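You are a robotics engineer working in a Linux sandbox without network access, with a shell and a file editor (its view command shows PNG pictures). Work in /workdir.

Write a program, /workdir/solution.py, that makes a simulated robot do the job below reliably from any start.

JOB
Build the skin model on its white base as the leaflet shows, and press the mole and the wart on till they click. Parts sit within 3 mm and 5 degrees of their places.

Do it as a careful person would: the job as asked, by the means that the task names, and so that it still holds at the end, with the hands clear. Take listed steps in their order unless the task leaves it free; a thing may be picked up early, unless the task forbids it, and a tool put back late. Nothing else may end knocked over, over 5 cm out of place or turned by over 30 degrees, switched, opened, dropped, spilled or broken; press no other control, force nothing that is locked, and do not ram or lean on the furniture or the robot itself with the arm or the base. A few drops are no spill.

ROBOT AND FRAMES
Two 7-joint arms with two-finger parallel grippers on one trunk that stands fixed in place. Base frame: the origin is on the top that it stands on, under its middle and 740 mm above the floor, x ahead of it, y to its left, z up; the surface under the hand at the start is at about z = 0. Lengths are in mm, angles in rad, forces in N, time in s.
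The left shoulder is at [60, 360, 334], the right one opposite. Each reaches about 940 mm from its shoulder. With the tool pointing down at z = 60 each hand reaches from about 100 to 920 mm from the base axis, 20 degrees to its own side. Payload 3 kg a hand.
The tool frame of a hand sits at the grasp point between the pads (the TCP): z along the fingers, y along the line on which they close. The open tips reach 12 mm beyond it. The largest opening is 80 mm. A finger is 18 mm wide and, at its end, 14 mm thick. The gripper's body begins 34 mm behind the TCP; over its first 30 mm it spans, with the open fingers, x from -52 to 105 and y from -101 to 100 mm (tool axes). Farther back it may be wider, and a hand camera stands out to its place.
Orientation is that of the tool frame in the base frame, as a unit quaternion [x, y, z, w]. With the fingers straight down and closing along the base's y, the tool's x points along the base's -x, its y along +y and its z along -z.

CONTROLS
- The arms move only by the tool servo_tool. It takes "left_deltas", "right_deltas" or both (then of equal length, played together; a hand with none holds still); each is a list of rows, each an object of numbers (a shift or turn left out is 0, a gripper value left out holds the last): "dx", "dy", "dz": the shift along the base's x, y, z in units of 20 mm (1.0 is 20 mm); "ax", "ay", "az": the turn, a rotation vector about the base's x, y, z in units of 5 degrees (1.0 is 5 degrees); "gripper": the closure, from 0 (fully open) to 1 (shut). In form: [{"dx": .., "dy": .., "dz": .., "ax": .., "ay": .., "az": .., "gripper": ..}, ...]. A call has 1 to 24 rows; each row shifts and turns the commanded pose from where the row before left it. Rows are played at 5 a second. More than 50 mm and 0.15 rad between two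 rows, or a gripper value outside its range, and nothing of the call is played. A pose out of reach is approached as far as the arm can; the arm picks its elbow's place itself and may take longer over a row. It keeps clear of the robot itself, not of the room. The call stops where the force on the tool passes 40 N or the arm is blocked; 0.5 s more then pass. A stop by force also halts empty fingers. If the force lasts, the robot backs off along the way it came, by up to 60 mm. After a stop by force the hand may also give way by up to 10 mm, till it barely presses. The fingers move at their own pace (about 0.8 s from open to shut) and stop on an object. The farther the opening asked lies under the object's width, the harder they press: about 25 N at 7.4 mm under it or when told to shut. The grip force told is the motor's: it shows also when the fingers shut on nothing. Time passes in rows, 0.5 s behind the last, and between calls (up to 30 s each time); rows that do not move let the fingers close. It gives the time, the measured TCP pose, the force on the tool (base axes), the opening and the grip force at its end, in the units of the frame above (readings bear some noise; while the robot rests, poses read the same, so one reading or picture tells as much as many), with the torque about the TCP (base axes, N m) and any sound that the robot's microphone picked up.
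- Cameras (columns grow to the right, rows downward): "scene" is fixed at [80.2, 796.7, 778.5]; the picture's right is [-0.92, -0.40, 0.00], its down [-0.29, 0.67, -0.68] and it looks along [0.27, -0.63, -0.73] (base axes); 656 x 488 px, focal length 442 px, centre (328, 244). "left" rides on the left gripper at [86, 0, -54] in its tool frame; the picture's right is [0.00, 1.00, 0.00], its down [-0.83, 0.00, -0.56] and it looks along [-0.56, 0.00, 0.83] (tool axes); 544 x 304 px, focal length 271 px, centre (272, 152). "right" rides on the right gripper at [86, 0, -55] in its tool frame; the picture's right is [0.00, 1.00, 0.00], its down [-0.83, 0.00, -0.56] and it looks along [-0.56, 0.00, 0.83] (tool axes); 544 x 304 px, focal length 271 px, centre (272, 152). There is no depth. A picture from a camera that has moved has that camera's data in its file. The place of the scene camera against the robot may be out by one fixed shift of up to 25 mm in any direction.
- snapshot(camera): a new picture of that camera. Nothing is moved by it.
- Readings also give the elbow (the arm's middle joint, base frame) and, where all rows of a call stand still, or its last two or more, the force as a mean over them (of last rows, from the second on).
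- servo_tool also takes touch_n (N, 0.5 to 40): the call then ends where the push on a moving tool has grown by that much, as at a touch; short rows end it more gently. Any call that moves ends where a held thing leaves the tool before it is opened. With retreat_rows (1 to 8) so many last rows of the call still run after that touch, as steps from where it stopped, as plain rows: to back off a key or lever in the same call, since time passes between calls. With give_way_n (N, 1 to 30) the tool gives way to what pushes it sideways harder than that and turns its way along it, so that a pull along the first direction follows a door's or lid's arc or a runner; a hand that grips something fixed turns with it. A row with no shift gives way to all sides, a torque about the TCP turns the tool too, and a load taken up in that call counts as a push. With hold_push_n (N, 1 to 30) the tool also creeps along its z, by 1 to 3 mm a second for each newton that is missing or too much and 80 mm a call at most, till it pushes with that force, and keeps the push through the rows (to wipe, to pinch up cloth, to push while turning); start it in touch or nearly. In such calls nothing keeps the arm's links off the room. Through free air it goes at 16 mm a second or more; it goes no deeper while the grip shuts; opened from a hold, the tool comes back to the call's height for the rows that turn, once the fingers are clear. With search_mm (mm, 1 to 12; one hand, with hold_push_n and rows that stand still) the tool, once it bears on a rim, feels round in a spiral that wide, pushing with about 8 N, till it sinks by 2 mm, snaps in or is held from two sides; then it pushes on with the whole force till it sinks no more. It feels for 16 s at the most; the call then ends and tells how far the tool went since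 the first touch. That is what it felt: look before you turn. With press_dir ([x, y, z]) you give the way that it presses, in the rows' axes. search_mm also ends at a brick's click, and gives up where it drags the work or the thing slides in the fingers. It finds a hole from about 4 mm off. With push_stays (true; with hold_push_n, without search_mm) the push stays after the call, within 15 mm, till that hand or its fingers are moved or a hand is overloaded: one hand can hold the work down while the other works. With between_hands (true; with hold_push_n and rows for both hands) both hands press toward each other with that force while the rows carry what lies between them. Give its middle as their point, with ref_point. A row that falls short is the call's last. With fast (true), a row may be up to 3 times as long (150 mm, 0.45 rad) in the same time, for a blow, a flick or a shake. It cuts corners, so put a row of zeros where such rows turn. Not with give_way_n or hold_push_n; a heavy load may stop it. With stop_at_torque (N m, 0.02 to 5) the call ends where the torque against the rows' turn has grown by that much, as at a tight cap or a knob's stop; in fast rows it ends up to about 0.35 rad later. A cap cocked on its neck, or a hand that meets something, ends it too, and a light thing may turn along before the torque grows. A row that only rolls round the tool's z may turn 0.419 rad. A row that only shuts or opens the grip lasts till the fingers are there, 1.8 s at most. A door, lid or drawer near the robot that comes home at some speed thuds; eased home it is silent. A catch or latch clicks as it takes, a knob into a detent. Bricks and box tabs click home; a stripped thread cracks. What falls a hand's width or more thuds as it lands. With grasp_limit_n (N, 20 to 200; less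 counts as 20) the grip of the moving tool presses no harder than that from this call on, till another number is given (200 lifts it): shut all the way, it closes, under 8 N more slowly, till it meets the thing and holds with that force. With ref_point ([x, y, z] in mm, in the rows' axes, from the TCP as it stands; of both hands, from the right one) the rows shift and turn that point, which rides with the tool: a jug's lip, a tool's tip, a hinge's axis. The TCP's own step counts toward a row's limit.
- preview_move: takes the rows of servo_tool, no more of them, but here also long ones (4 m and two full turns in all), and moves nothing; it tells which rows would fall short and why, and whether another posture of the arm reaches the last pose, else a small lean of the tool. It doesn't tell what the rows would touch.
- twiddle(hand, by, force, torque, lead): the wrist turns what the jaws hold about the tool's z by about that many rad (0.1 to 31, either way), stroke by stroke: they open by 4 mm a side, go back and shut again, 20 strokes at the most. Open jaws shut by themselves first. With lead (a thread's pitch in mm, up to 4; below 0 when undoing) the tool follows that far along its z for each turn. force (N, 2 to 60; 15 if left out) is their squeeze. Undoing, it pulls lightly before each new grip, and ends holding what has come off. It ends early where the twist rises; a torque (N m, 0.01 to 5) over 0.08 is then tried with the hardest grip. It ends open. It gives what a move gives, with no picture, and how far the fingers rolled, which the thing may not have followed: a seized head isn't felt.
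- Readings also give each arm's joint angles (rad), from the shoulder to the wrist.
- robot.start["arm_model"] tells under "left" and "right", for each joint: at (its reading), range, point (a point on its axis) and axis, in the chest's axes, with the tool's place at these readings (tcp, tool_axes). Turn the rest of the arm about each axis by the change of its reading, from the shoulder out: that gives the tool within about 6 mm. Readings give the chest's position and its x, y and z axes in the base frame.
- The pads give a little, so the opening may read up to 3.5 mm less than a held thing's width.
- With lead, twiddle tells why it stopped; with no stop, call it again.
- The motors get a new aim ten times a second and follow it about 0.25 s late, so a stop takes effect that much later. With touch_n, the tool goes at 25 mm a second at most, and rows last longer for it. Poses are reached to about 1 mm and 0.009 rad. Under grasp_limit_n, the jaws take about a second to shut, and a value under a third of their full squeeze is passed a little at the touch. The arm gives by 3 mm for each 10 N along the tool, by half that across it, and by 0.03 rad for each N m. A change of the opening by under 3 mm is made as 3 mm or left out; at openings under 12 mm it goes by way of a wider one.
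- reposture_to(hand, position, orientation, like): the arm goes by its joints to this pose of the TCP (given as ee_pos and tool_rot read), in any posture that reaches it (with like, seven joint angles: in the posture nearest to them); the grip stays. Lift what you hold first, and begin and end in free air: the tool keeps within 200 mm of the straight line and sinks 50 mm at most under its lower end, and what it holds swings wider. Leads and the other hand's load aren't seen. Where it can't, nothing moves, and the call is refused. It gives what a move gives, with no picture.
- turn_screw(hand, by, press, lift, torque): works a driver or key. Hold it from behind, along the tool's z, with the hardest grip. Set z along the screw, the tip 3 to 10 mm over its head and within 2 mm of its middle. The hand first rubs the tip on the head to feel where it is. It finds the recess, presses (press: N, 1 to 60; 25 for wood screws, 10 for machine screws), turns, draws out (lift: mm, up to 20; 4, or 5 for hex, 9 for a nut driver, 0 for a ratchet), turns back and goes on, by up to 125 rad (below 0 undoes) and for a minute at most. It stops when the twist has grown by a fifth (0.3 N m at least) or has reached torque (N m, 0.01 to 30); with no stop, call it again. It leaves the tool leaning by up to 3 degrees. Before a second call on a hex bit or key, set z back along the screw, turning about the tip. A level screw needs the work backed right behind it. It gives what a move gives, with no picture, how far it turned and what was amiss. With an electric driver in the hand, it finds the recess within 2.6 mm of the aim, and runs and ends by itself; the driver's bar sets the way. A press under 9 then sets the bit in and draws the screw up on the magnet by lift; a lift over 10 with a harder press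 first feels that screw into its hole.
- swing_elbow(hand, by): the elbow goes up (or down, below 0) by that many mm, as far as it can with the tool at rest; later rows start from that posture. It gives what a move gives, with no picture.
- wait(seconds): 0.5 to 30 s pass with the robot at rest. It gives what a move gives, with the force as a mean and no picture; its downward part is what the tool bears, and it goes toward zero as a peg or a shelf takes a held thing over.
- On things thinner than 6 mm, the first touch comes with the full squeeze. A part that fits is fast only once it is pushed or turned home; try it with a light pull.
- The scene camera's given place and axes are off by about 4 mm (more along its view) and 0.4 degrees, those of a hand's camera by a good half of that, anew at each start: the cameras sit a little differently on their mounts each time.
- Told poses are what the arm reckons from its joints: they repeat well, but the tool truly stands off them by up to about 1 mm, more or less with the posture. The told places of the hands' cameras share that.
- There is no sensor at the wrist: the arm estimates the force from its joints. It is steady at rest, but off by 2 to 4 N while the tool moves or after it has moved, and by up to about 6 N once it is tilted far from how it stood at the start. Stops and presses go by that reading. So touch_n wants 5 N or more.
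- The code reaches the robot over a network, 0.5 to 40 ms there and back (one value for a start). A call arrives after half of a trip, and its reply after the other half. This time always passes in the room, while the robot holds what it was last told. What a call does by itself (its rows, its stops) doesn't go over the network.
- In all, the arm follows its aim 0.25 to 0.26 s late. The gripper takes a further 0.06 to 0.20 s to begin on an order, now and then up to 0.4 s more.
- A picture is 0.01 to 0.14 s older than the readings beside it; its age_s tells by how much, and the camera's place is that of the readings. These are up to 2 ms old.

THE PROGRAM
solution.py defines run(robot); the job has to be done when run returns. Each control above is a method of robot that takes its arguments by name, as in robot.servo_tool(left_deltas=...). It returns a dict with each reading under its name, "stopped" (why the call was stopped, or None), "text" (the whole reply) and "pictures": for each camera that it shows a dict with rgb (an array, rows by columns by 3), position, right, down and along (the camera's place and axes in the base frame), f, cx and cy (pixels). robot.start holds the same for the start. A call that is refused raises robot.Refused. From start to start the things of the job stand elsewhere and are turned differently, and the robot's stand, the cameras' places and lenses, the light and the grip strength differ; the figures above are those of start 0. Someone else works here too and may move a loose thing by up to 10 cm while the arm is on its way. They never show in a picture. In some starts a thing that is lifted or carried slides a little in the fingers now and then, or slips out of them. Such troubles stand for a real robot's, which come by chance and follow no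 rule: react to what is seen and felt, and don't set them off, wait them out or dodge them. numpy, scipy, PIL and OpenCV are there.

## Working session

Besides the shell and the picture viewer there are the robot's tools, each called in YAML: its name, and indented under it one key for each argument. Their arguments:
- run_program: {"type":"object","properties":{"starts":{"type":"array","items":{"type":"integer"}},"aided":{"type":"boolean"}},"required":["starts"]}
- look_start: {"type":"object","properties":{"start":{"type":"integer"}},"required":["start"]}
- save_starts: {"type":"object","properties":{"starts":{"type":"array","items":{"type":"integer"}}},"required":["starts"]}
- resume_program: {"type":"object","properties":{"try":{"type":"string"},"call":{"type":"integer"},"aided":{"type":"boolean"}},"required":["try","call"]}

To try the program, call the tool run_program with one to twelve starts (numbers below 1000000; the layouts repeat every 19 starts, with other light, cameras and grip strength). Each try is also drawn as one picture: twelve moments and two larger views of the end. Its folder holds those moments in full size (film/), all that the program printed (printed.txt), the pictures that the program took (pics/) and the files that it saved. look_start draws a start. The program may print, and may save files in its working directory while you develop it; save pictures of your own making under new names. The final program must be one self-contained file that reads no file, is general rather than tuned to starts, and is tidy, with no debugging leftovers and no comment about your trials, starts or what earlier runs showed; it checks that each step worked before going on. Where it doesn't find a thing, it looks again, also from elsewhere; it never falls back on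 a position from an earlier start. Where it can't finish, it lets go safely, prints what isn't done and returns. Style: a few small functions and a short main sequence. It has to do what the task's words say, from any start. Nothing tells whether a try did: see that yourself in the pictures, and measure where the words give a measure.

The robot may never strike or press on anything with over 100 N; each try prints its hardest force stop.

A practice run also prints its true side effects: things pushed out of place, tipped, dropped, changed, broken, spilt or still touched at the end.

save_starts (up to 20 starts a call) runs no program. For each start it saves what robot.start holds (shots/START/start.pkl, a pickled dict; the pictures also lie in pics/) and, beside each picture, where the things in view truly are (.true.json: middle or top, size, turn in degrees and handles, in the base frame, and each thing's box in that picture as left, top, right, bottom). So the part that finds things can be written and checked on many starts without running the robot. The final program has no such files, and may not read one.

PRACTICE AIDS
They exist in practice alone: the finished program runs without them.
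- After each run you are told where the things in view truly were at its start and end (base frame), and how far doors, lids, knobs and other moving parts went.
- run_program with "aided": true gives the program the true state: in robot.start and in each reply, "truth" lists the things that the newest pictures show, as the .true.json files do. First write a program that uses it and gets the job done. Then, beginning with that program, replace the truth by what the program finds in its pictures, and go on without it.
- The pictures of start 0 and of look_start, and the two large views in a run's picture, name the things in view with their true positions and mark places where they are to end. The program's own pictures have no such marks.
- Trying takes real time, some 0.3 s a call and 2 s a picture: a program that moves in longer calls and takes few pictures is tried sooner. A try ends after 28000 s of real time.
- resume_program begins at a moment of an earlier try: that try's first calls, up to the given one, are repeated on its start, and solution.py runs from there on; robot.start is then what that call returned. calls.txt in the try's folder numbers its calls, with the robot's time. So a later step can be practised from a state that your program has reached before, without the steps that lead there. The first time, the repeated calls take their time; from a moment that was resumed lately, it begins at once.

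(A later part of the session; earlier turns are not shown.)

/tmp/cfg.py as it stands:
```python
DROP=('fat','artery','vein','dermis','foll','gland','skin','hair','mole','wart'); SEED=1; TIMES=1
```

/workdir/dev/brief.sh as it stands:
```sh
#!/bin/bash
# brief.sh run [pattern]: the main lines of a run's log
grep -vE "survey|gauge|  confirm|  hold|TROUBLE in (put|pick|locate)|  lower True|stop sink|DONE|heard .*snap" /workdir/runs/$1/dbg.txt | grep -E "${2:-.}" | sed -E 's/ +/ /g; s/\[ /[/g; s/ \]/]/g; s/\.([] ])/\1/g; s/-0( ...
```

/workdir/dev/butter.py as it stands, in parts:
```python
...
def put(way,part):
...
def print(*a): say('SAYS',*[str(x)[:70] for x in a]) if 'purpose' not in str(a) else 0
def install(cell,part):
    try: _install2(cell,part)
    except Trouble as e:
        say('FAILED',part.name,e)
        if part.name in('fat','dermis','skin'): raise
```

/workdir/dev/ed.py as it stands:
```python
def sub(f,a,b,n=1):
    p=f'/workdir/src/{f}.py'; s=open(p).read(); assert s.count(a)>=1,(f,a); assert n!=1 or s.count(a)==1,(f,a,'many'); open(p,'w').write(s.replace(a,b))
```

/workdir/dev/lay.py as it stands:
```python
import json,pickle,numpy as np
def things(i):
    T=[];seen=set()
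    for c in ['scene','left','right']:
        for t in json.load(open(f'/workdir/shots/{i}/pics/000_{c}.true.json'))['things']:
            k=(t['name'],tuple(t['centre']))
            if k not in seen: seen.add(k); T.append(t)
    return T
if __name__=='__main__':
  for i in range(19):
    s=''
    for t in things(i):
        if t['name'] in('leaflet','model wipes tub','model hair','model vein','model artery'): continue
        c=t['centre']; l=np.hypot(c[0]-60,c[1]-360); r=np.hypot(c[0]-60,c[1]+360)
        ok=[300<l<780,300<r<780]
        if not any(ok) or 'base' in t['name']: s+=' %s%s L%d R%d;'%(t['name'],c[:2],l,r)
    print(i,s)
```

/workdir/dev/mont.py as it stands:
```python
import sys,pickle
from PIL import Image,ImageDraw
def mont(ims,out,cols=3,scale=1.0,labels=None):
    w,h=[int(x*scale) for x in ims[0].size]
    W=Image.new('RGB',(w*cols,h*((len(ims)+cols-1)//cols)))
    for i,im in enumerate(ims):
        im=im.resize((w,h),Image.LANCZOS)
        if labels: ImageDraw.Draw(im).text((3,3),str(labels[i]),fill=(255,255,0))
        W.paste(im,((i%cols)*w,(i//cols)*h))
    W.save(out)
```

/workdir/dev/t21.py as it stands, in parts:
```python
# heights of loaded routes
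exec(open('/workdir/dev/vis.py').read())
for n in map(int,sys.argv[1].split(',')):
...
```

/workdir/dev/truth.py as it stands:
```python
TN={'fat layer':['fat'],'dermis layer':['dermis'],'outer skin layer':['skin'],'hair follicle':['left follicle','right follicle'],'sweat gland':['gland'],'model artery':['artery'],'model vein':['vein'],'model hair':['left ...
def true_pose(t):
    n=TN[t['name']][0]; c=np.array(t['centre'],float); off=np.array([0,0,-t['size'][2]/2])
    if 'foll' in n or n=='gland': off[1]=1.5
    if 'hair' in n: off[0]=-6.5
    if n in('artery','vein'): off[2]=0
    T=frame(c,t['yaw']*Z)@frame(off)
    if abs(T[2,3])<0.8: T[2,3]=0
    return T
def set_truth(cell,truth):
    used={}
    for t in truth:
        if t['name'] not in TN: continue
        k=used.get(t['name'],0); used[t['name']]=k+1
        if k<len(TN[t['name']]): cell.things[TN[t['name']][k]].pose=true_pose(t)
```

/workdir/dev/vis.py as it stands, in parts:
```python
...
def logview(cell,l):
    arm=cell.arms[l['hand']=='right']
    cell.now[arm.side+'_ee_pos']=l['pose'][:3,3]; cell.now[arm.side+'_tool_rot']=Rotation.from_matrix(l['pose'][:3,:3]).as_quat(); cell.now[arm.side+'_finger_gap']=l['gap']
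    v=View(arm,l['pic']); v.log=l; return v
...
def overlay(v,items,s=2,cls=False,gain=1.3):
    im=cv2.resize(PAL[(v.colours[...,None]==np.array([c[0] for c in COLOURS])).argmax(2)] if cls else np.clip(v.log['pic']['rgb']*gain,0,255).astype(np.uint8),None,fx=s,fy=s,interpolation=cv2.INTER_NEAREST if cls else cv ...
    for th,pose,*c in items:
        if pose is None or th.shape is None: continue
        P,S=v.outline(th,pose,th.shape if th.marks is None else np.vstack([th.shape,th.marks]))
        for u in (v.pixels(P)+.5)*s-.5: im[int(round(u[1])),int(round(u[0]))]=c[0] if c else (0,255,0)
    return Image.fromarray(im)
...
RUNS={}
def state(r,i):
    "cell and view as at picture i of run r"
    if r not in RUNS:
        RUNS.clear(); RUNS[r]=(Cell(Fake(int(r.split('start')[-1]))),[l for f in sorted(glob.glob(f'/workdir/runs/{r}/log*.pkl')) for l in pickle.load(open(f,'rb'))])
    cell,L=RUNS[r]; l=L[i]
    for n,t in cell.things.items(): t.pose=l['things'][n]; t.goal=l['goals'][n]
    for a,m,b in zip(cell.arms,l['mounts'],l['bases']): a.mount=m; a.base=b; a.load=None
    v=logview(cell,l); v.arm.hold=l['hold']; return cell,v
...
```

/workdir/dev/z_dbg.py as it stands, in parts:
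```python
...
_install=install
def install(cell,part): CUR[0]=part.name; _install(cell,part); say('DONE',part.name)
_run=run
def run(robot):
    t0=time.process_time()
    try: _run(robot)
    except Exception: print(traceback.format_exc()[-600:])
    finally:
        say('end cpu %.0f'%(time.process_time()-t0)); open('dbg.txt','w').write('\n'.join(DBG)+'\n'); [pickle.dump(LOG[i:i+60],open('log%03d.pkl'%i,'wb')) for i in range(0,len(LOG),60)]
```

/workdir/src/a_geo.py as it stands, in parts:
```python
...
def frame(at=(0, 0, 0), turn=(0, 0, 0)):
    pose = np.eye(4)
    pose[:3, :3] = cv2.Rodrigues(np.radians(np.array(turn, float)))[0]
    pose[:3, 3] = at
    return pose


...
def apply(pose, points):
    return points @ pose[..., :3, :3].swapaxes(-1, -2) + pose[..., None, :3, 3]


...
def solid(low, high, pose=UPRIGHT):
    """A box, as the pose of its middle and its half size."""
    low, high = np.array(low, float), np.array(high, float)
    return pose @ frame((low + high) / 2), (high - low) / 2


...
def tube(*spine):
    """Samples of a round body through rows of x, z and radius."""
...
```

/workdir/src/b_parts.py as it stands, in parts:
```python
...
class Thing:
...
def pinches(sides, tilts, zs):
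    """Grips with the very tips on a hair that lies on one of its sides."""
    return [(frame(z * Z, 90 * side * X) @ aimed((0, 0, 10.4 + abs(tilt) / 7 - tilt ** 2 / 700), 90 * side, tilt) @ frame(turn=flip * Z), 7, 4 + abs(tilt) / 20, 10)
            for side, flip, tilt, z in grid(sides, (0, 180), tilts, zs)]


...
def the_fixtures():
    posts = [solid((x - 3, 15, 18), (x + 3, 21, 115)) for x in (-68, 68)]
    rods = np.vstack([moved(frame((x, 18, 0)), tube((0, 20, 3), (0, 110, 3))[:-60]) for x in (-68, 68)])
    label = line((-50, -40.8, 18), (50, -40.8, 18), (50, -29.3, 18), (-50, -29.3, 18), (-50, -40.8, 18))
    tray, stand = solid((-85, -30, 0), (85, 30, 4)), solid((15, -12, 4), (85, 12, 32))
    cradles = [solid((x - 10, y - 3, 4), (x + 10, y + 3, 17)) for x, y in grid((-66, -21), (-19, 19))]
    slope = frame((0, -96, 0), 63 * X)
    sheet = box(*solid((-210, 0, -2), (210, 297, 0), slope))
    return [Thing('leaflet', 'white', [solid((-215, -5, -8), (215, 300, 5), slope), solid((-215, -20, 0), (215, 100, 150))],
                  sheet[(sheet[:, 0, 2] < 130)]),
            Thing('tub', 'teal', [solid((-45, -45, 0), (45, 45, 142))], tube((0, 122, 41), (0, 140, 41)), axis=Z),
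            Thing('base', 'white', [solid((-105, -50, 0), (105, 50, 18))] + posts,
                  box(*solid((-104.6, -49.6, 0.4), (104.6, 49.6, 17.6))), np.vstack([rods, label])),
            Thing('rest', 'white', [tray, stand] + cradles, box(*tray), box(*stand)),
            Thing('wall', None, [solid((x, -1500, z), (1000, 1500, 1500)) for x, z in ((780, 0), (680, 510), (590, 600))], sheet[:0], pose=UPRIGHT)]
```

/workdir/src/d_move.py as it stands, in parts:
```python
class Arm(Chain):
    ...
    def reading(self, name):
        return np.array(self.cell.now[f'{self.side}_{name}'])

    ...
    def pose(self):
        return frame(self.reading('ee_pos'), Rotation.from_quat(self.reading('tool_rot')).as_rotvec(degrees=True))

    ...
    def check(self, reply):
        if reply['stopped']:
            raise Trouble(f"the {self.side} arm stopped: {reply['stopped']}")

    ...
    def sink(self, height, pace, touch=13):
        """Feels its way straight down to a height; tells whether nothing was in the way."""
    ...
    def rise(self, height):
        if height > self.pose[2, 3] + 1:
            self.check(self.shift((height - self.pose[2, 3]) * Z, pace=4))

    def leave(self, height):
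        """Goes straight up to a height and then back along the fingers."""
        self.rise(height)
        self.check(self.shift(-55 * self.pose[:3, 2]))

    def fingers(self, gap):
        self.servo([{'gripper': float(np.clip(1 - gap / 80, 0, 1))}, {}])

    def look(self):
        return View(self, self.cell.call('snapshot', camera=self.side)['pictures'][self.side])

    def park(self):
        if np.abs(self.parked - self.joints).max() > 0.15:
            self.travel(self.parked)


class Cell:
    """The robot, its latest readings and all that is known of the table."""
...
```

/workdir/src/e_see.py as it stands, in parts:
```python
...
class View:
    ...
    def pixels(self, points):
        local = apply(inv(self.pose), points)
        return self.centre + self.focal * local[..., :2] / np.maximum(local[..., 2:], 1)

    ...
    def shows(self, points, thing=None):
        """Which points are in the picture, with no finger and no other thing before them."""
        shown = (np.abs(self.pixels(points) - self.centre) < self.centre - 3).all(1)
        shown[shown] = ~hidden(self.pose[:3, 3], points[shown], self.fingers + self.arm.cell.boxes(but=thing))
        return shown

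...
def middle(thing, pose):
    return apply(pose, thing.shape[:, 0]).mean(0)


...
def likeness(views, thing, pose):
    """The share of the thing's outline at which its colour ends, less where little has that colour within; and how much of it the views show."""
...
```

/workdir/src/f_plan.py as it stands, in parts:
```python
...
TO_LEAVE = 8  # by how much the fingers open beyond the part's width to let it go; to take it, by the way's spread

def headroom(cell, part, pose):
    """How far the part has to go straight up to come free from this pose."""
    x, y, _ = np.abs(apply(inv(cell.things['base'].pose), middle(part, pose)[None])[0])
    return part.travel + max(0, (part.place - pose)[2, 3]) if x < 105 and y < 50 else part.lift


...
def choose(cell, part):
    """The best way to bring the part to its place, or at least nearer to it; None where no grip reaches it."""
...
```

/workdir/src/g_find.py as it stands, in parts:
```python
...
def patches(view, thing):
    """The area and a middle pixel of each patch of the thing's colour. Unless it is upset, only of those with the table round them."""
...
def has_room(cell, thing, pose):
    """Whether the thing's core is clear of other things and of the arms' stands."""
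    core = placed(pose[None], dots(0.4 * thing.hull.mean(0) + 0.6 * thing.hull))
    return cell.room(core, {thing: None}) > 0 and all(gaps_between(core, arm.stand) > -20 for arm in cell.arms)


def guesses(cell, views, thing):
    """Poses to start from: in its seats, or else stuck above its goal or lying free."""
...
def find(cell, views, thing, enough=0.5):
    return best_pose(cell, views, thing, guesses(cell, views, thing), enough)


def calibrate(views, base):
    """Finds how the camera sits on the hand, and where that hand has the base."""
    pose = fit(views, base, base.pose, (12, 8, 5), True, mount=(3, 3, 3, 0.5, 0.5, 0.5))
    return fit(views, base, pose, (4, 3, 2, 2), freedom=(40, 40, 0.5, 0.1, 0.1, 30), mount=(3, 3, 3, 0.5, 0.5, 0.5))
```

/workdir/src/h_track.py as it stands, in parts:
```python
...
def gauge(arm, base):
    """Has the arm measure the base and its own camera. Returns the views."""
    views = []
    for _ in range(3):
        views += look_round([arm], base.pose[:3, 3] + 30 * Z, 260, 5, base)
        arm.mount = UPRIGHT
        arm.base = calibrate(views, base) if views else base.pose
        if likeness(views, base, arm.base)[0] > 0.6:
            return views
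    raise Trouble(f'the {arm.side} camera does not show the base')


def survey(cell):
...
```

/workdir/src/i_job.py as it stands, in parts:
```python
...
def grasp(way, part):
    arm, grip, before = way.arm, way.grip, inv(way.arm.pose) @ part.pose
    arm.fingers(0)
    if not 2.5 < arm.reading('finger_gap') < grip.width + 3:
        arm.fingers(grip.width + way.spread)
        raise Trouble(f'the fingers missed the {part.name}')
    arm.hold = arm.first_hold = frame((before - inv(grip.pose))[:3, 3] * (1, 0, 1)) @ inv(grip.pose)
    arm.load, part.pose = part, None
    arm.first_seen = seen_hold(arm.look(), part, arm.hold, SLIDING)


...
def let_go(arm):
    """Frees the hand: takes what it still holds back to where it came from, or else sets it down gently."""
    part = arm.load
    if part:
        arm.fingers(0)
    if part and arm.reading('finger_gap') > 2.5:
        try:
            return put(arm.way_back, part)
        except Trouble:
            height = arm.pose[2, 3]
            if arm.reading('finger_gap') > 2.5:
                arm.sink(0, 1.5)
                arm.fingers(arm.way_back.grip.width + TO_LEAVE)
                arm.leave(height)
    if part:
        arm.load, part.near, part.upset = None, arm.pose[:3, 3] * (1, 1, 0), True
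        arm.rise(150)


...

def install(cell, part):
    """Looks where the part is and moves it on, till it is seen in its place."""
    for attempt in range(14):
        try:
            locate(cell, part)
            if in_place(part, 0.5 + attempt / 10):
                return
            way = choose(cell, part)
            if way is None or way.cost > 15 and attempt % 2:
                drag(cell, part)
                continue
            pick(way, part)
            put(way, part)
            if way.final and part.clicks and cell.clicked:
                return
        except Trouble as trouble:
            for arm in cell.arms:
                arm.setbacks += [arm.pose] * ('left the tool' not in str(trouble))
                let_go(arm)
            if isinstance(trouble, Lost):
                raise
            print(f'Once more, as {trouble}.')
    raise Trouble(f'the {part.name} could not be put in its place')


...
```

View /workdir/runs/031_start2/film.png

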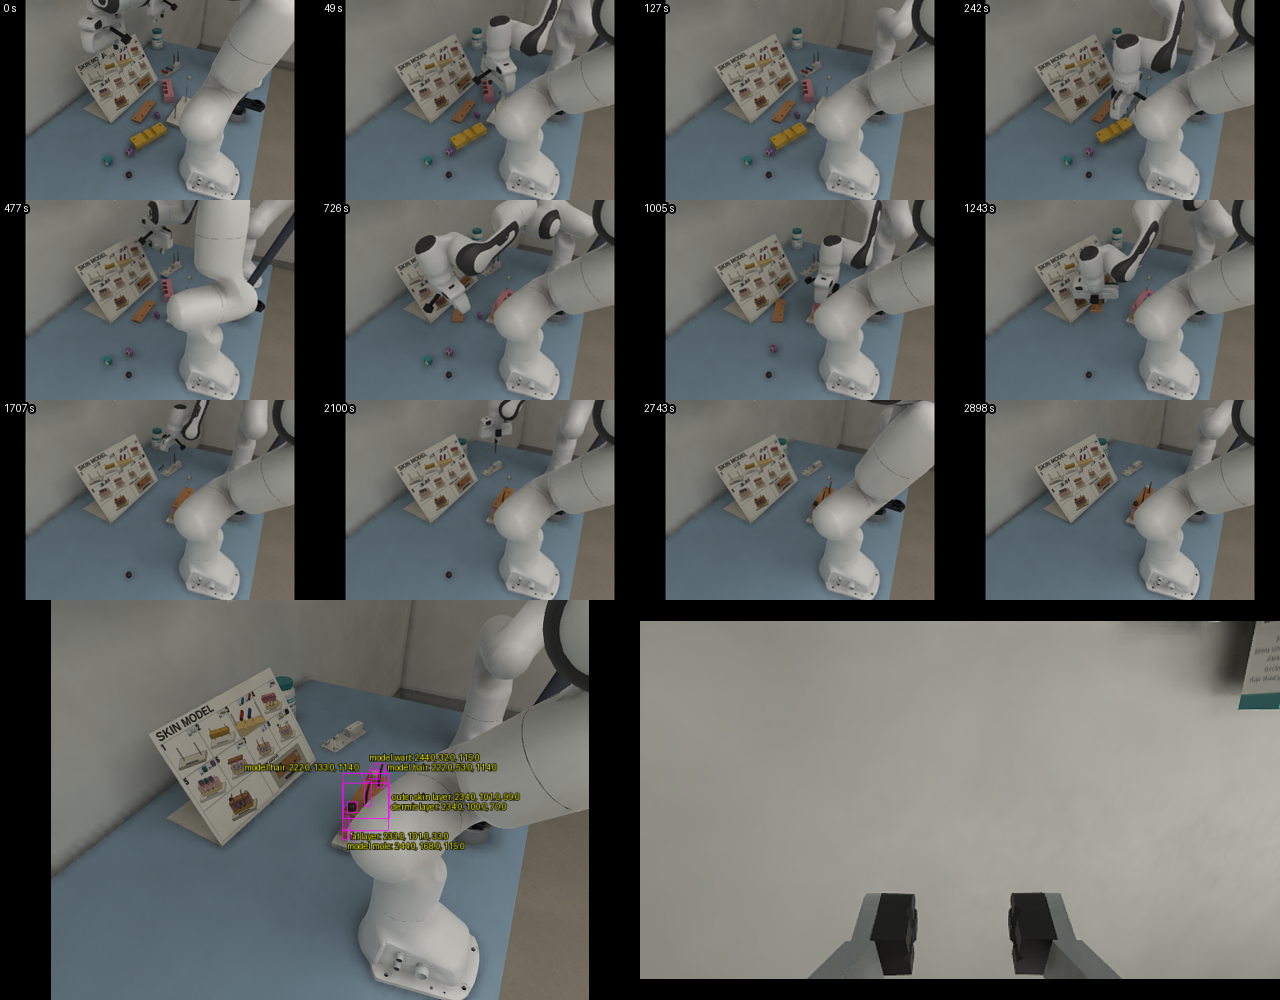

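```bash
cd /workdir && export OMP_NUM_THREADS=1 && cat dev/load.py | head -20; cat > dev/t22.py <<'E'
exec(open('/workdir/dev/vis.py').read())
for r in sys.argv[1:]:
    cell,v=state(r,20); L=RUNS[r][1]
    tt=[t for l in L for t in l['truth'] or [] if 'wipes' in t['name']]
    print(r, tt[0] if tt else None)
    n=[i for i,l in enumerate(L) if 'survey' in l['tag']]
    cell,v=state(r,n[-1])
    views=[logview(cell,L[i]) for i in n]
    tub=cell.things['tub']; tub.pose=None
    if tt:
        c=np.array(tt[0]['centre'])*(1,1,0); P=frame(c)
        for i,w in zip(n,views):
            s=w.shows(apply(P,tub.shape[:,0]),tub).mean()
            if s>0: print(i,w.arm.side,'%.2f'%s,likeness([w],tub,P),[(a,p.round()) for a,p in patches(w,tub)])
        print('room',has_room(cell,tub,P))
    g=guesses(cell,views,tub); print([p[:3,3].round() for p in g]); p=find(cell,views,tub); print(None if p is None else p[:3,3],find.score)
E
python dev/t22.py 031_start2 030_start29 030_start38
```

```text
import sys,pickle,time,glob,os
sys.path.insert(0,'/workdir/dev')
for f in sorted(glob.glob('/workdir/src/[a-x]_*.py')): exec(compile(open(f).read(),f,'exec'))
np.set_printoptions(suppress=True,precision=2,linewidth=200)
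from lay import things as laythings
exec(open('/workdir/dev/truth.py').read())
031_start2 {'name': 'model wipes tub', 'centre': [699.0, -500.0, 70.0], 'size': [84.0, 82.0, 140.0], 'yaw': -102.0, 'tilt': 0, 'foot_top_z': [0.0, 140.0]}
6 right 0.84 (np.float64(0.06815423873754649), np.float64(1.0)) [(np.int32(50), array([297., 252.])), (np.int32(1030), array([312., 289.]))]
7 right 1.00 (np.float64(0.0427322268486023), np.float64(1.0)) [(np.int32(1406), array([262., 164.]))]
26 right 0.83 (np.float64(0.07569021445054275), np.float64(1.0)) [(np.int32(61), array([280., 253.])), (np.int32(974), array([292., 290.]))]
27 right 1.00 (np.float64(0.040657306710879006), np.float64(1.0)) [(np.int32(1384), array([260., 167.]))]
room True
[array([ 699., -498.,    0.]), array([ 699., -500.,   -0.]), array([ 698., -498.,    0.]), array([ 699., -500.,    0.])]
None 0.3759489095071695
030_start29 {'name': 'model wipes tub', 'centre': [699.0, -650.0, 70.0], 'size': [84.0, 82.0, 140.0], 'yaw': -102.0, 'tilt': 0, 'foot_top_z': [0.0, 140.0]}
6 right 0.85 (np.float64(0.05102083927545792), np.float64(1.0)) [(np.int32(44), array([215., 253.])), (np.int32(41), array([245., 256.])), (np.int32(1037), array([225., 289.]))]
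7 right 1.00 (np.float64(0.1101458689262127), np.float64(1.0)) [(np.int32(1695), array([164., 149.]))]
26 right 0.91 (np.float64(0.09709925767852039), np.float64(1.0)) [(np.int32(50), array([208., 250.])), (np.int32(36), array([238., 254.])), (np.int32(1101), array([216., 287.]))]
27 right 1.00 (np.float64(0.13557516435782116), np.float64(1.0)) [(np.int32(1392), array([171., 180.]))]
room True
[array([ 700., -651.,    0.]), array([ 699., -652.,   -0.]), array([ 700., -651.,   -0.]), array([ 700., -651.,   -0.])]
None 0.47568710359408034
030_start38 {'name': 'model wipes tub', 'centre': [699.0, -400.0, 70.0], 'size': [84.0, 82.0, 140.0], 'yaw': -102.0, 'tilt': 0, 'foot_top_z': [0.0, 140.0]}
6 right 0.57 (np.float64(0.13636363636363635), np.float64(0.7)) [(np.int32(85), array([349., 250.])), (np.int32(933), array([366., 286.]))]
7 right 1.00 (np.float64(0.10421921809514363), np.float64(1.0)) [(np.int32(1346), array([322., 172.]))]
8 right 0.38 (np.float64(0.36666666666666664), np.float64(0.9125)) [(np.int32(1145), array([ 11., 163.])), (np.int32(102), array([ 57., 159.]))]
26 right 0.68 (np.float64(0.3333333333333333), np.float64(1.0)) [(np.int32(87), array([339., 254.])), (np.int32(1005), array([357., 290.]))]
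27 right 1.00 (np.float64(0.037964014212290446), np.float64(1.0)) [(np.int32(1462), array([322., 159.]))]
28 right 0.51 (np.float64(0.044247922572222625), np.float64(0.8444444444444444)) [(np.int32(101), array([ 84., 236.])), (np.int32(2431), array([ 31., 259.]))]
room True
[array([ 697., -402.,   -0.]), array([ 697., -399.,   -0.]), array([ 684., -380.,    0.]), array([ 696., -398.,   -0.]), array([ 698., -399.,    0.]), array([ 700., -398.,   -0.])]
None 0.4966033084476069
```

```bash
cd /workdir && export OMP_NUM_THREADS=1 && cat > dev/t23.py <<'E'
exec(open('/workdir/dev/vis.py').read())
ims=[];lab=[]
for r,ii in [('031_start2',(6,7)),('030_start29',(7,)),('030_start30',(6,7)),('030_start33',(7,))]:
  for i in ii:
    cell,v=state(r,i); L=RUNS[r][1]
    tt=[t for l in L for t in l['truth'] or [] if 'wipes' in t['name']][0]; print(r,tt)
    P=frame(np.array(tt['centre'])*(1,1,0)); tub=cell.things['tub']; tub.pose=None
    for c in (0,1):
        im=overlay(v,[(tub,P)],3,c==1); u=np.clip(v.pixels(P[None,:3,3]+[0,0,110])[0],50,np.array([544,304])-50)*3
        ims.append(im.crop((int(u[0]-150),int(u[1]-150),int(u[0]+150),int(u[1]+150)))); lab.append(f'{r} {i}')
mont(ims,'/workdir/v/m.png',4,1,lab)
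E
python dev/t23.py
```

```text
031_start2 {'name': 'model wipes tub', 'centre': [699.0, -500.0, 70.0], 'size': [84.0, 82.0, 140.0], 'yaw': -102.0, 'tilt': 0, 'foot_top_z': [0.0, 140.0]}
031_start2 {'name': 'model wipes tub', 'centre': [699.0, -500.0, 70.0], 'size': [84.0, 82.0, 140.0], 'yaw': -102.0, 'tilt': 0, 'foot_top_z': [0.0, 140.0]}
030_start29 {'name': 'model wipes tub', 'centre': [699.0, -650.0, 70.0], 'size': [84.0, 82.0, 140.0], 'yaw': -102.0, 'tilt': 0, 'foot_top_z': [0.0, 140.0]}
030_start30 {'name': 'model wipes tub', 'centre': [749.0, -550.0, 70.0], 'size': [84.0, 82.0, 140.0], 'yaw': -102.0, 'tilt': 0, 'foot_top_z': [0.0, 140.0]}
030_start30 {'name': 'model wipes tub', 'centre': [749.0, -550.0, 70.0], 'size': [84.0, 82.0, 140.0], 'yaw': -102.0, 'tilt': 0, 'foot_top_z': [0.0, 140.0]}
030_start33 {'name': 'model wipes tub', 'centre': [749.0, -650.0, 70.0], 'size': [84.0, 82.0, 140.0], 'yaw': -102.0, 'tilt': 0, 'foot_top_z': [0.0, 140.0]}
```

View /workdir/v/m.png

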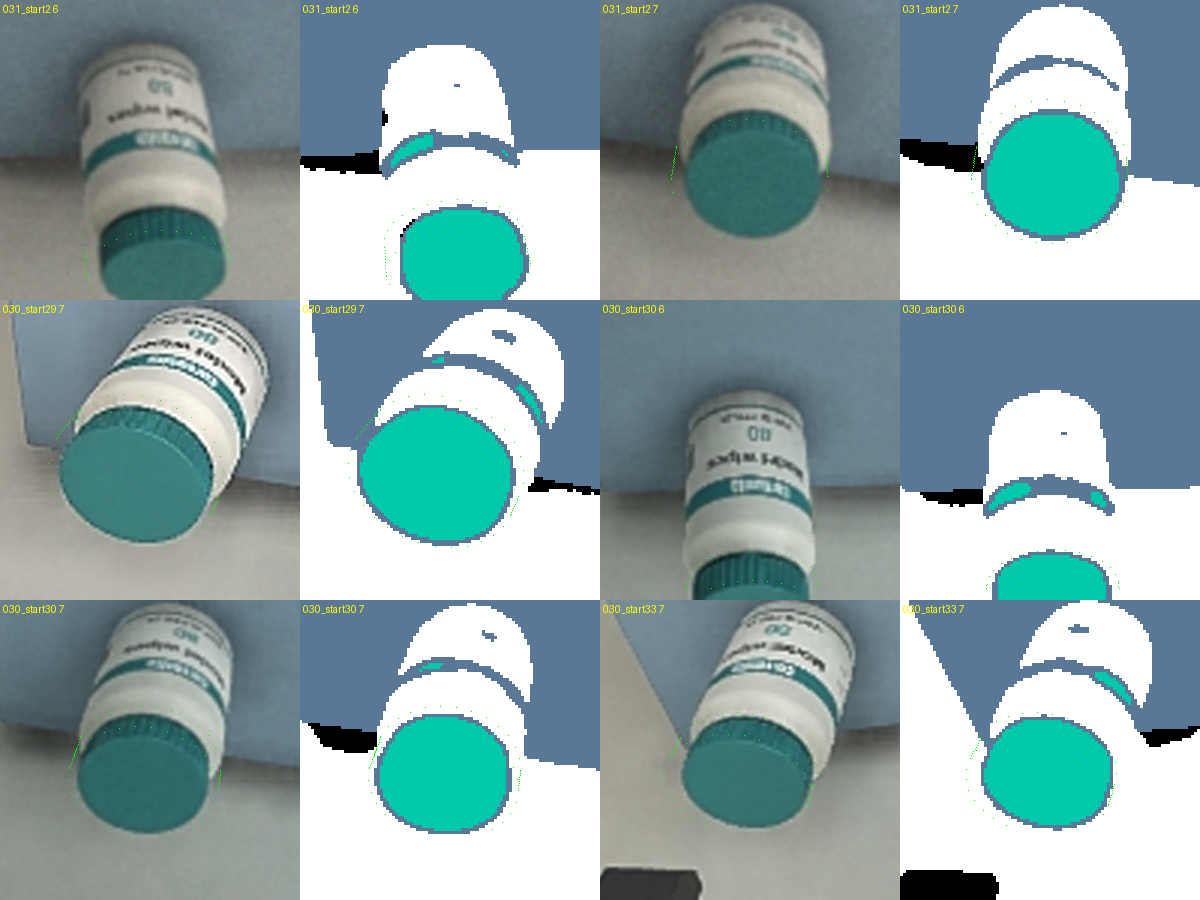

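```bash
cd /workdir && export OMP_NUM_THREADS=1 && cat > dev/t24.py <<'E'
exec(open('/workdir/dev/vis.py').read())
for r in sys.argv[1:]:
    cell,v=state(r,20); L=RUNS[r][1]
    tt=[t for l in L for t in l['truth'] or [] if 'wipes' in t['name']]
    n=[i for i,l in enumerate(L) if 'survey' in l['tag']][:20]
    cell,v=state(r,n[-1])
    views=[logview(cell,L[i]) for i in n]
    out=[]
    for R,z0 in [(33,122),(34,122),(35,122),(36,122),(37,122),(35,125),(35,119)]:
        tub=Thing('tub', 'teal', [solid((-45, -45, 0), (45, 45, 142))], tube((0, z0, R), (0, 140, R)), axis=Z); cell.things['tub']=tub
        p=find(cell,views,tub); out.append('%.2f'%find.score)
        if (R,z0)==(35,122): e=None if p is None else p[:3,3]-(np.array(tt[0]['centre']) if tt else 0)
    print(r,out,e)
E
python dev/t24.py 031_start2 030_start29 030_start38 030_start30 030_start33 030_start34 031_start9 031_start7 031_start17 030_start36 030_start37 030_start44
```

```text
031_start2 ['0.87', '0.87', '0.87', '0.86', '0.73', '0.87', '0.87'] [ -0.77   0.85 -70.  ]
030_start29 ['0.87', '0.87', '0.87', '0.87', '0.84', '0.87', '0.87'] [ -0.01  -0.69 -70.  ]
030_start38 ['0.90', '0.90', '0.90', '0.90', '0.77', '0.90', '0.90'] [ -0.03   1.77 -70.  ]
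030_start30 ['0.86', '0.86', '0.86', '0.86', '0.82', '0.87', '0.86'] [ -1.25   1.51 -70.  ]
030_start33 ['0.87', '0.87', '0.86', '0.86', '0.85', '0.87', '0.86'] [ -2.05   1.29 -70.  ]
030_start34 ['0.88', '0.88', '0.88', '0.88', '0.74', '0.88', '0.82'] [  0.15   3.11 -70.  ]
031_start9 ['0.77', '0.77', '0.77', '0.77', '0.59', '0.77', '0.72'] [ -8.15  -0.43 -70.  ]
031_start7 ['0.84', '0.84', '0.84', '0.84', '0.75', '0.85', '0.81'] [ 744.18 -748.16    0.  ]
031_start17 ['0.88', '0.88', '0.88', '0.88', '0.85', '0.88', '0.88'] [ -0.5    2.08 -70.  ]
030_start36 ['0.88', '0.88', '0.88', '0.87', '0.70', '0.88', '0.88'] [ -0.69   1.5  -70.  ]
030_start37 ['0.88', '0.88', '0.88', '0.88', '0.88', '0.88', '0.88'] [ -0.72   0.97 -70.  ]
030_start44 ['0.86', '0.86', '0.86', '0.86', '0.82', '0.87', '0.86'] [ -2.37   0.15 -70.  ]
```

```bash
cd /workdir && grep -nE "vein|dermis" runs/031_start2/dbg.txt | grep -v survey | cut -c1-200; sed -n '/#173/,/#184/p' runs/031_start2/dbg.txt | cut -c1-260
```

```text
51: 443 #73 c264 inspect vein True 0.85 [ 460.  -221.3   20.1] err [ 0.  -0.3  0.1  0.9] tilt 9/1
52: 443 #73 c264 choose vein right 3.9 [-4.1  0.   9.1] tilt 23>0  
56: 461 #77 c279 BUTTER vein [ 436.4 -129.1  154.9]
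58: 505 #84 c305 inspect vein True 0.93 [ 452.9 -129.7    7. ] up [0. 0. 1.] err [-0.1  0.3 -0.   0.6] tilt 12/0 off goal [ 218.6 -209.7  -41.2] [-24.    1.4  -7.7]
59: 505 #84 c305 choose vein right 3.3 [ 0.  0. 10.] tilt 0>0  
65: 558 #91 c341 inspect vein True 0.69 [235.7  81.1  46.9] err [ 0.7  1.1 -1.1 -0.4] tilt 9/1 off goal [ 1.4  1.1 -1.3] [-0.  -0.6 -0.8]
66: 558 #91 c341 DONE vein
69: 569 #95 c349 inspect dermis True 0.74 [367.9  -5.3  22. ] err [ 0.9 -0.3  0.   0.2] tilt 0/0
70: 569 #95 c349 choose dermis right 3.8 [-20.   0.  34.] tilt 0>0  
74: 591 #99 c366 BUTTER dermis [273.5  73.6 174.2]
76: 630 #106 c386 inspect dermis True 0.75 [359.1  92.6  22. ] up [0. 0. 1.] err [ 0.1 -0.4  0.   0. ] tilt 0/0 off goal [124.9  -7.4 -48.2] [ -0.   -0.  -84.4]
77: 630 #106 c386 choose dermis right 3.8 [-20.   0.  34.] tilt 0>0  
83: 695 #113 c420 inspect dermis True 0.67 [233.7  99.8  70.6] err [-0.3 -1.2  0.6  0.8] tilt 0/1 off goal [-0.7 -0.1  0.4] [0.1 0.9 0.4]
84: 695 #113 c420 DONE dermis
```

```bash
cd /workdir && export OMP_NUM_THREADS=1 && cat > dev/track.py <<'E'
exec(open('/workdir/dev/vis.py').read())
r=sys.argv[1]; state(r,0); L=RUNS[r][1]; last={}
for i,l in enumerate(L):
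    for t in l['truth'] or []:
        if any(k in t['name'] for k in sys.argv[2].split(',')):
            key=t['name']; c=np.array(t['centre'])
            if all(norm(c-o)>2 for o in last.get(key,[])[-3:]): print(i,l['part'],l['tag'][:30],t['name'],t['centre'],t['yaw'],t['tilt']); last.setdefault(key,[]).append(c)
E
python dev/track.py 031_start2 vein,wipes; grep -nE " #17[3-9] | #18[0-4] " runs/031_start2/dbg.txt | cut -c1-300
```

```text
0  overview survey model vein [460.0, -219.0, 20.0] -104.0 9
7  overview survey model wipes tub [699.0, -500.0, 70.0] -102.0 0
77 vein grasp pick install install ins model vein [459.0, -221.0, 20.0] -103.0 9
78 vein locate install install install model vein [453.0, -130.0, 7.0] -98.0 12
89 vein check_hold insert put put inst model vein [234.0, 80.0, 92.0] -90.0 12
90 vein inspect locate install install model vein [235.0, 80.0, 48.0] -90.0 9
100 dermis locate install install install model vein [217.0, 81.0, 48.0] -90.0 9
249 left hair inspect locate install install model wipes tub [717.0, -274.0, 70.0] -99.0 0
250 left hair inspect locate install install model wipes tub [706.0, -283.0, 70.0] -96.0 0
130:1072 #175 c655 inspect right follicle True 0.91 [341.6 268.5  11.5] up [0. 1. 0.] err [ 0.6 -0.5 -0.1  0. ] tilt 90/90 off goal [123.9 192.6 -46.7] [-56.7 -76.6 -57.2]
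131:1072 #175 c655 choose right follicle left 7.9 [ 0.   6.5 26. ] tilt 57>-32  RELAY [350. 300.  -0.] up [0. 0. 1.]
132:1096 #176 c663   confirm err [ 0.8  0.  -0.1  0. ] tilt 90/90
133:1098 #177 c665   confirm err [ 0.3  0.3 -0.1  0. ] tilt 90/90
134:1102 #178 c669   confirm err [ 0.6  0.3 -0.1  0. ] tilt 90/90
135:1104 #178 c670 stop grasp stopped in row 2 (left hand): the force on the tool passed its limit at 40 N (the readings are from after the  [(array([338.7, 278.3,  18.8]), array([-2. ,  3.6, -2.7]))]
136:1115 #180 c678   hold err [-2.4  0.1  0.8  0.1] tilt 1/0 gap 28.9 slid [-1.1  0.1  0.7] [-0.  -0.2 -0. ]
137:1124 #180 c683   lower True 0.5 [-0.5  1.8  7.8]
138:1159 #184 c700 inspect right follicle True 0.89 [352.9 299.6  17.5] up [ 0. -0.  1.] err [ 0.3 -0.4  0.5  0.1] tilt 0/1
139:1159 #184 c700 choose right follicle right 2.8 [ 0.  0. 38.] tilt 0>0  
```

```bash
cd /workdir && for r in 031_start7 031_start34; do echo == $r; dev/brief.sh $r "FAILED|TROUBLE|DRAG|stop|SAYS|BUTTER.*foll" 260; done
```

```text
== 031_start7
#144 BUTTER left follicle [390.9 -213.1 101.7]
#182 stop leave stopped in row 4 (left hand): the held thing left the tool; the commanded pose is now the measured one [(array([474.2, -117.7, 98]), array([1.3, -1.1, -0.5]))]
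#182 SAYS Once more, as the left arm stopped: stopped in row 4 (left hand): the 
#210 TROUBLE in confirm the gland has moved
#210 SAYS Once more, as the gland has moved.
#224 TROUBLE in confirm the gland has moved
#224 SAYS Once more, as the gland has moved.
#259 BUTTER right follicle [246.7 -153.3 136.6]
#272 SAYS Once more, as the left arm has no clear way.
#281 SAYS Once more, as the right arm has no clear way.
#290 SAYS Once more, as the right arm has no clear way.
#294 SAYS Once more, as the right arm has no clear way.
#303 SAYS Once more, as the right arm has no clear way.
#307 SAYS Once more, as the left arm has no clear way.
#316 SAYS Once more, as the right arm has no clear way.
#320 stop park stopped (right hand): the arm was blocked; the commanded pose is now the measured one [(array([-287.5, -31.7, 1006]), array([0.6, 3 , -2.7]))]
#320 SAYS Once more, as the right arm stopped: stopped (right hand): the arm was
#324 SAYS Once more, as the left arm has no clear way.
#333 SAYS Once more, as the right arm has no clear way.
#337 DRAG right follicle right [-88.3 -118.1 35.3] tilt 40 [77.8 -77.8 0]
#337 stop drag stopped in row 24 (right hand): the force on the tool passed its limit at 40 N (the readings are from after th [(array([-22.4, -185.2, 35.6]), array([-0.7, 1.8, -1.6]))]
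#341 DRAG right follicle left [-3.9 -168.2 35.4] tilt 40 [110 0 0]
#341 SAYS Once more, as the right arm has no clear way.
#345 DRAG right follicle left [-4 -168.3 34.7] tilt 40 [106.3 -28.5 0]
#345 FAILED right follicle the right follicle could not be put in its place
#389 TROUBLE in choose_drag no hand gets at the left hair
#389 SAYS Once more, as no hand gets at the left hair.
#393 DRAG left hair left [126.6 -214.3 19.7] tilt 19 [48.3 -12.9 0]
#404 TROUBLE in choose_drag no hand gets at the left hair
#404 SAYS Once more, as no hand gets at the left hair.
#408 TROUBLE in choose_drag no hand gets at the left hair
#408 SAYS Once more, as no hand gets at the left hair.
#412 DRAG left hair left [126.6 -212.8 19.7] tilt 19 [48.3 12.9 0]
#453 stop leave stopped in row 5 (right hand): the held thing left the tool; the commanded pose is now the measured one [(array([397.2, -210.3, 115.2]), array([0.9, -0.3, -2.1]))]
#453 SAYS Once more, as the right arm stopped: stopped in row 5 (right hand): th
#460 DRAG right hair right [343.9 -188.4 21] tilt 40 [95.3 55 0]
#471 TROUBLE in choose_drag no hand gets at the right hair
#471 SAYS Once more, as no hand gets at the right hair.
#475 TROUBLE in choose_drag no hand gets at the right hair
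#475 SAYS Once more, as no hand gets at the right hair.
#479 SAYS Once more, as no hand gets at the right hair.
#483 SAYS Once more, as no hand gets at the right hair.
#487 SAYS Once more, as no hand gets at the right hair.
#491 SAYS Once more, as no hand gets at the right hair.
== 031_start34
#92 DRAG vein right [586.6 71.9 26.7] tilt 0 [-110 0 0]
#92 stop drag stopped in row 6 (right hand): the force on the tool passed its limit at 40 N (the readings are from after the [(array([571.6, 73.3, 26.3]), array([1.3, -0.9, -1.5]))]
#131 BUTTER left follicle [386.4 289.2 164.6]
#207 BUTTER right follicle [378.2 93.3 79.3]
#247 DRAG skin right [402.3 209.9 26] tilt 0 [55 -95.3 0]
#326 SAYS Once more, as the fingers missed the left hair.
#345 SAYS Once more, as the left hair does not go in.
```

```bash
cd /workdir && mkdir -p old/src7 && cp src/*.py old/src7/ && cat dev/ed.py dev/mk.sh && python - <<'E'
exec(open('/workdir/dev/ed.py').read())
sub('b_parts',"tube((0, 122, 41), (0, 140, 41))","tube((0, 122, 34.5), (0, 140, 34.5))")
sub('f_plan','''def headroom(cell, part, pose):
    """How far the part has to go straight up to come free from this pose."""
    x, y, _ = np.abs(apply(inv(cell.things['base'].pose), middle(part, pose)[None])[0])
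    return part.travel + max(0, (part.place - pose)[2, 3]) if x < 105 and y < 50 else part.lift
''','''def over_base(cell, part, pose):
    x, y, _ = np.abs(apply(inv(cell.things['base'].pose), middle(part, pose)[None])[0])
    return x < 105 and y < 50


def headroom(cell, part, pose):
    """How far the part has to go straight up to come free from this pose."""
    return part.travel + max(0, (part.place - pose)[2, 3]) if over_base(cell, part, pose) else part.lift
''')
sub('h_track','''        arm.base = calibrate(views, base) if views else base.pose
        if likeness(views, base, arm.base)[0] > 0.6:
''','''        arm.base = calibrate(views, base) if views else None
        if views and likeness(views, base, arm.base)[0] > 0.6:
''')
sub('i_job','''    part = arm.load
    if part:
        arm.fingers(0)
    if part and arm.reading('finger_gap') > 2.5:
        try:
            return put(arm.way_back, part)
        except Trouble:
            height = arm.pose[2, 3]
            if arm.reading('finger_gap') > 2.5:
                arm.sink(0, 1.5)
                arm.fingers(arm.way_back.grip.width + TO_LEAVE)
                arm.leave(height)
    if part:
        arm.load, part.near, part.upset = None, arm.pose[:3, 3] * (1, 1, 0), True
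        arm.rise(150)
''','''    part = arm.load
    with suppress(Trouble):
        if part and arm.pinches():
            put(arm.way_back, part)
    with suppress(Trouble):
        if arm.load:
            height = arm.pose[2, 3]
            arm.load, part.near, part.upset = None, arm.pose[:3, 3] * (1, 1, 0), True
            if arm.pinches():
                arm.sink(0, 1.5)
                arm.fingers(arm.way_back.grip.width + TO_LEAVE)
                arm.leave(height)
            arm.rise(150)
''')
sub('i_job','''    arm.fingers(0)
    if not 2.5 < arm.reading('finger_gap') < grip.width + 3:
''','''    if not arm.pinches() or arm.reading('finger_gap') > grip.width + 3:
''')
sub('d_move','''    def look(self):
''','''    def pinches(self):
        """Shuts the fingers; tells whether something is between them."""
        self.fingers(0)
        return self.reading('finger_gap') > 2.5

    def look(self):
''')
sub('i_job','''def install(cell, part):
    """Looks where the part is and moves it on, till it is seen in its place."""
''','''def install(cell, part, beneath=()):
    """Looks where the part is and moves it on, till it is seen in its place. After a fall, checks what it will cover."""
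''')
sub('i_job','''            way = choose(cell, part)
''','''            if beneath and part.upset and not over_base(cell, part, part.pose):
                check(cell, beneath)
            way = choose(cell, part)
''')
sub('i_job','''def run(robot):
    cell = Cell(robot)
    to_do = list(cell.parts)
    try:
        survey(cell)
        for storey in cell.storeys:
            for part in storey:
                install(cell, part)
                to_do.remove(part)
            for part in storey[:-1]:
                if not part.clicks:
                    install(cell, part)
        for arm in cell.arms:
            arm.park()
    except Trouble as trouble:
''','''def check(cell, parts):
    """Looks again at parts that are in place but loose, and sets right what has been knocked."""
    for part in parts:
        if not part.clicks:
            install(cell, part)


def run(robot):
    cell = Cell(robot)
    to_do, beneath = list(cell.parts), []
    try:
        survey(cell)
        for storey in cell.storeys:
            for part in storey:
                install(cell, part, beneath)
                to_do.remove(part)
            check(cell, storey[:-1])
            beneath = storey if len(storey) > 1 else []
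        for arm in cell.arms:
            arm.park()
    except (Trouble, robot.Refused) as trouble:
''')
E
sed -i 's/^def install(cell,part): CUR\[0\]=part.name; _install(cell,part);/def install(cell,part,*a): CUR[0]=part.name; _install(cell,part,*a);/' dev/z_dbg.py
sed -i 's/^def install(cell,part):$/def install(cell,part,*a):/; s/try: _install2(cell,part)/try: _install2(cell,part,*a)/' dev/butter.py
grep -n "def install" -A1 dev/z_dbg.py dev/butter.py
```

```text
def sub(f,a,b,n=1):
    p=f'/workdir/src/{f}.py'; s=open(p).read(); assert s.count(a)>=1,(f,a); assert n!=1 or s.count(a)==1,(f,a,'many'); open(p,'w').write(s.replace(a,b))
#!/bin/bash
# usage: mk.sh extra files...
cd /workdir; cat src/[a-x]_*.py "$@" > solution.py; python -m py_compile solution.py && rm -rf __pycache__
dev/z_dbg.py:57:def install(cell,part,*a): CUR[0]=part.name; _install(cell,part,*a); say('DONE',part.name)
dev/z_dbg.py-58-_run=run
--
dev/butter.py:19:def install(cell,part,*a):
dev/butter.py-20-    try: _install2(cell,part,*a)
```

```bash
cd /workdir && python - <<'E'
import re
p='/workdir/src/d_move.py'; s=open(p).read().rstrip('\n')+'\n'; open(p,'w').write(s)
E
echo "DROP=('fat','artery','vein','dermis'); SEED=1; TIMES=1" > /tmp/cfg.py; bash dev/mk.sh dev/truth.py dev/z_dbg.py /tmp/cfg.py dev/butter.py; python -m pyflakes solution.py 2>/dev/null | head
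```

```text
(no output)
```

run_program:
  starts: [2,13]
  aided: true

```text
start 2: the program ran to its end; ended at 1788 s after 1029 calls; force stops 0; side effects: none; picture: runs/032_start2/film.png
truly, at the start (base frame, mm): fat layer middle [302.0, 316.0, 15.0], turned -116.0 degrees; dermis layer middle [367.0, -5.0, 22.0], turned 122.0 degrees; outer skin layer middle [407.0, 184.0, 7.0], turned -88.0 degrees; hair follicle middle [329.0, 188.0, 17.0], turned -28.0 degrees; hair follicle middle [328.0, 429.0, 17.0], turned 174.0 degrees; sweat gland middle [380.0, 501.0, 17.0], turned -176.0 degrees; model artery middle [471.0, -175.0, 20.0], turned -104.0 degrees; model vein middle [460.0, -219.0, 20.0], turned -104.0 degrees; model hair middle [454.0, -272.0, 56.0], turned -44.0 degrees; model hair middle [443.0, -315.0, 56.0], turned -44.0 degrees; model mole middle [279.0, 506.0, 8.0], turned 143.0 degrees; model wart middle [311.0, -199.0, 8.0], turned -122.0 degrees; leaflet middle [585.0, 111.0, 133.0], turned -94.0 degrees; model parts rest middle [455.0, -239.0, 16.0], turned -104.0 degrees; model wipes tub middle [699.0, -500.0, 70.0], turned -102.0 degrees
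truly, at the end (base frame, mm): fat layer middle [234.0, 101.0, 33.0], turned -89.0 degrees; dermis layer middle [234.0, 100.0, 70.0], turned -89.0 degrees; outer skin layer middle [234.0, 101.0, 99.0], turned -89.0 degrees; model artery middle [237.0, 121.0, 48.0], turned -89.0 degrees; model vein middle [232.0, 80.0, 48.0], turned -90.0 degrees; model hair middle [223.0, 53.0, 114.0], turned -91.0 degrees; model hair middle [221.0, 133.0, 114.0], turned -89.0 degrees; model mole middle [243.0, 168.0, 115.0], turned 113.0 degrees; model wart middle [244.0, 32.0, 115.0], turned -151.0 degrees

start 13: the program ran to its end; ended at 1467 s after 889 calls; force stops 0; side effects: none; picture: runs/032_start13/film.png
truly, at the start (base frame, mm): fat layer middle [226.0, 235.0, 15.0], turned -18.0 degrees; dermis layer middle [217.0, -425.0, 22.0], turned -148.0 degrees; outer skin layer middle [292.0, 496.0, 7.0], turned -149.0 degrees; hair follicle middle [284.0, -208.0, 17.0], turned 110.0 degrees; hair follicle middle [278.0, 344.0, 17.0], turned -53.0 degrees; sweat gland middle [480.0, 3.0, 17.0], turned 142.0 degrees; model artery middle [387.0, -320.0, 20.0], turned -104.0 degrees; model vein middle [377.0, -364.0, 20.0], turned -104.0 degrees; model hair middle [370.0, -417.0, 56.0], turned -44.0 degrees; model hair middle [359.0, -460.0, 56.0], turned -44.0 degrees; model mole middle [375.0, 16.0, 8.0], turned -18.0 degrees; model wart middle [401.0, -267.0, 8.0], turned 7.0 degrees; leaflet middle [660.0, -35.0, 133.0], turned -86.0 degrees; model parts rest middle [372.0, -385.0, 16.0], turned -104.0 degrees; skin model base middle [276.0, -50.0, 58.0], turned -90.0 degrees; model wipes tub middle [749.0, -650.0, 70.0], turned -102.0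 degrees
truly, at the end (base frame, mm): fat layer middle [284.0, -50.0, 33.0], turned -90.0 degrees; dermis layer middle [284.0, -50.0, 70.0], turned -90.0 degrees; outer skin layer middle [285.0, -50.0, 99.0], turned -90.0 degrees; model hair middle [272.0, -97.0, 114.0], turned -92.0 degrees; model hair middle [273.0, -17.0, 114.0], turned -91.0 degrees; model mole middle [294.0, 19.0, 115.0], turned -95.0 degrees; model wart middle [294.0, -117.0, 115.0], turned -105.0 degrees
```

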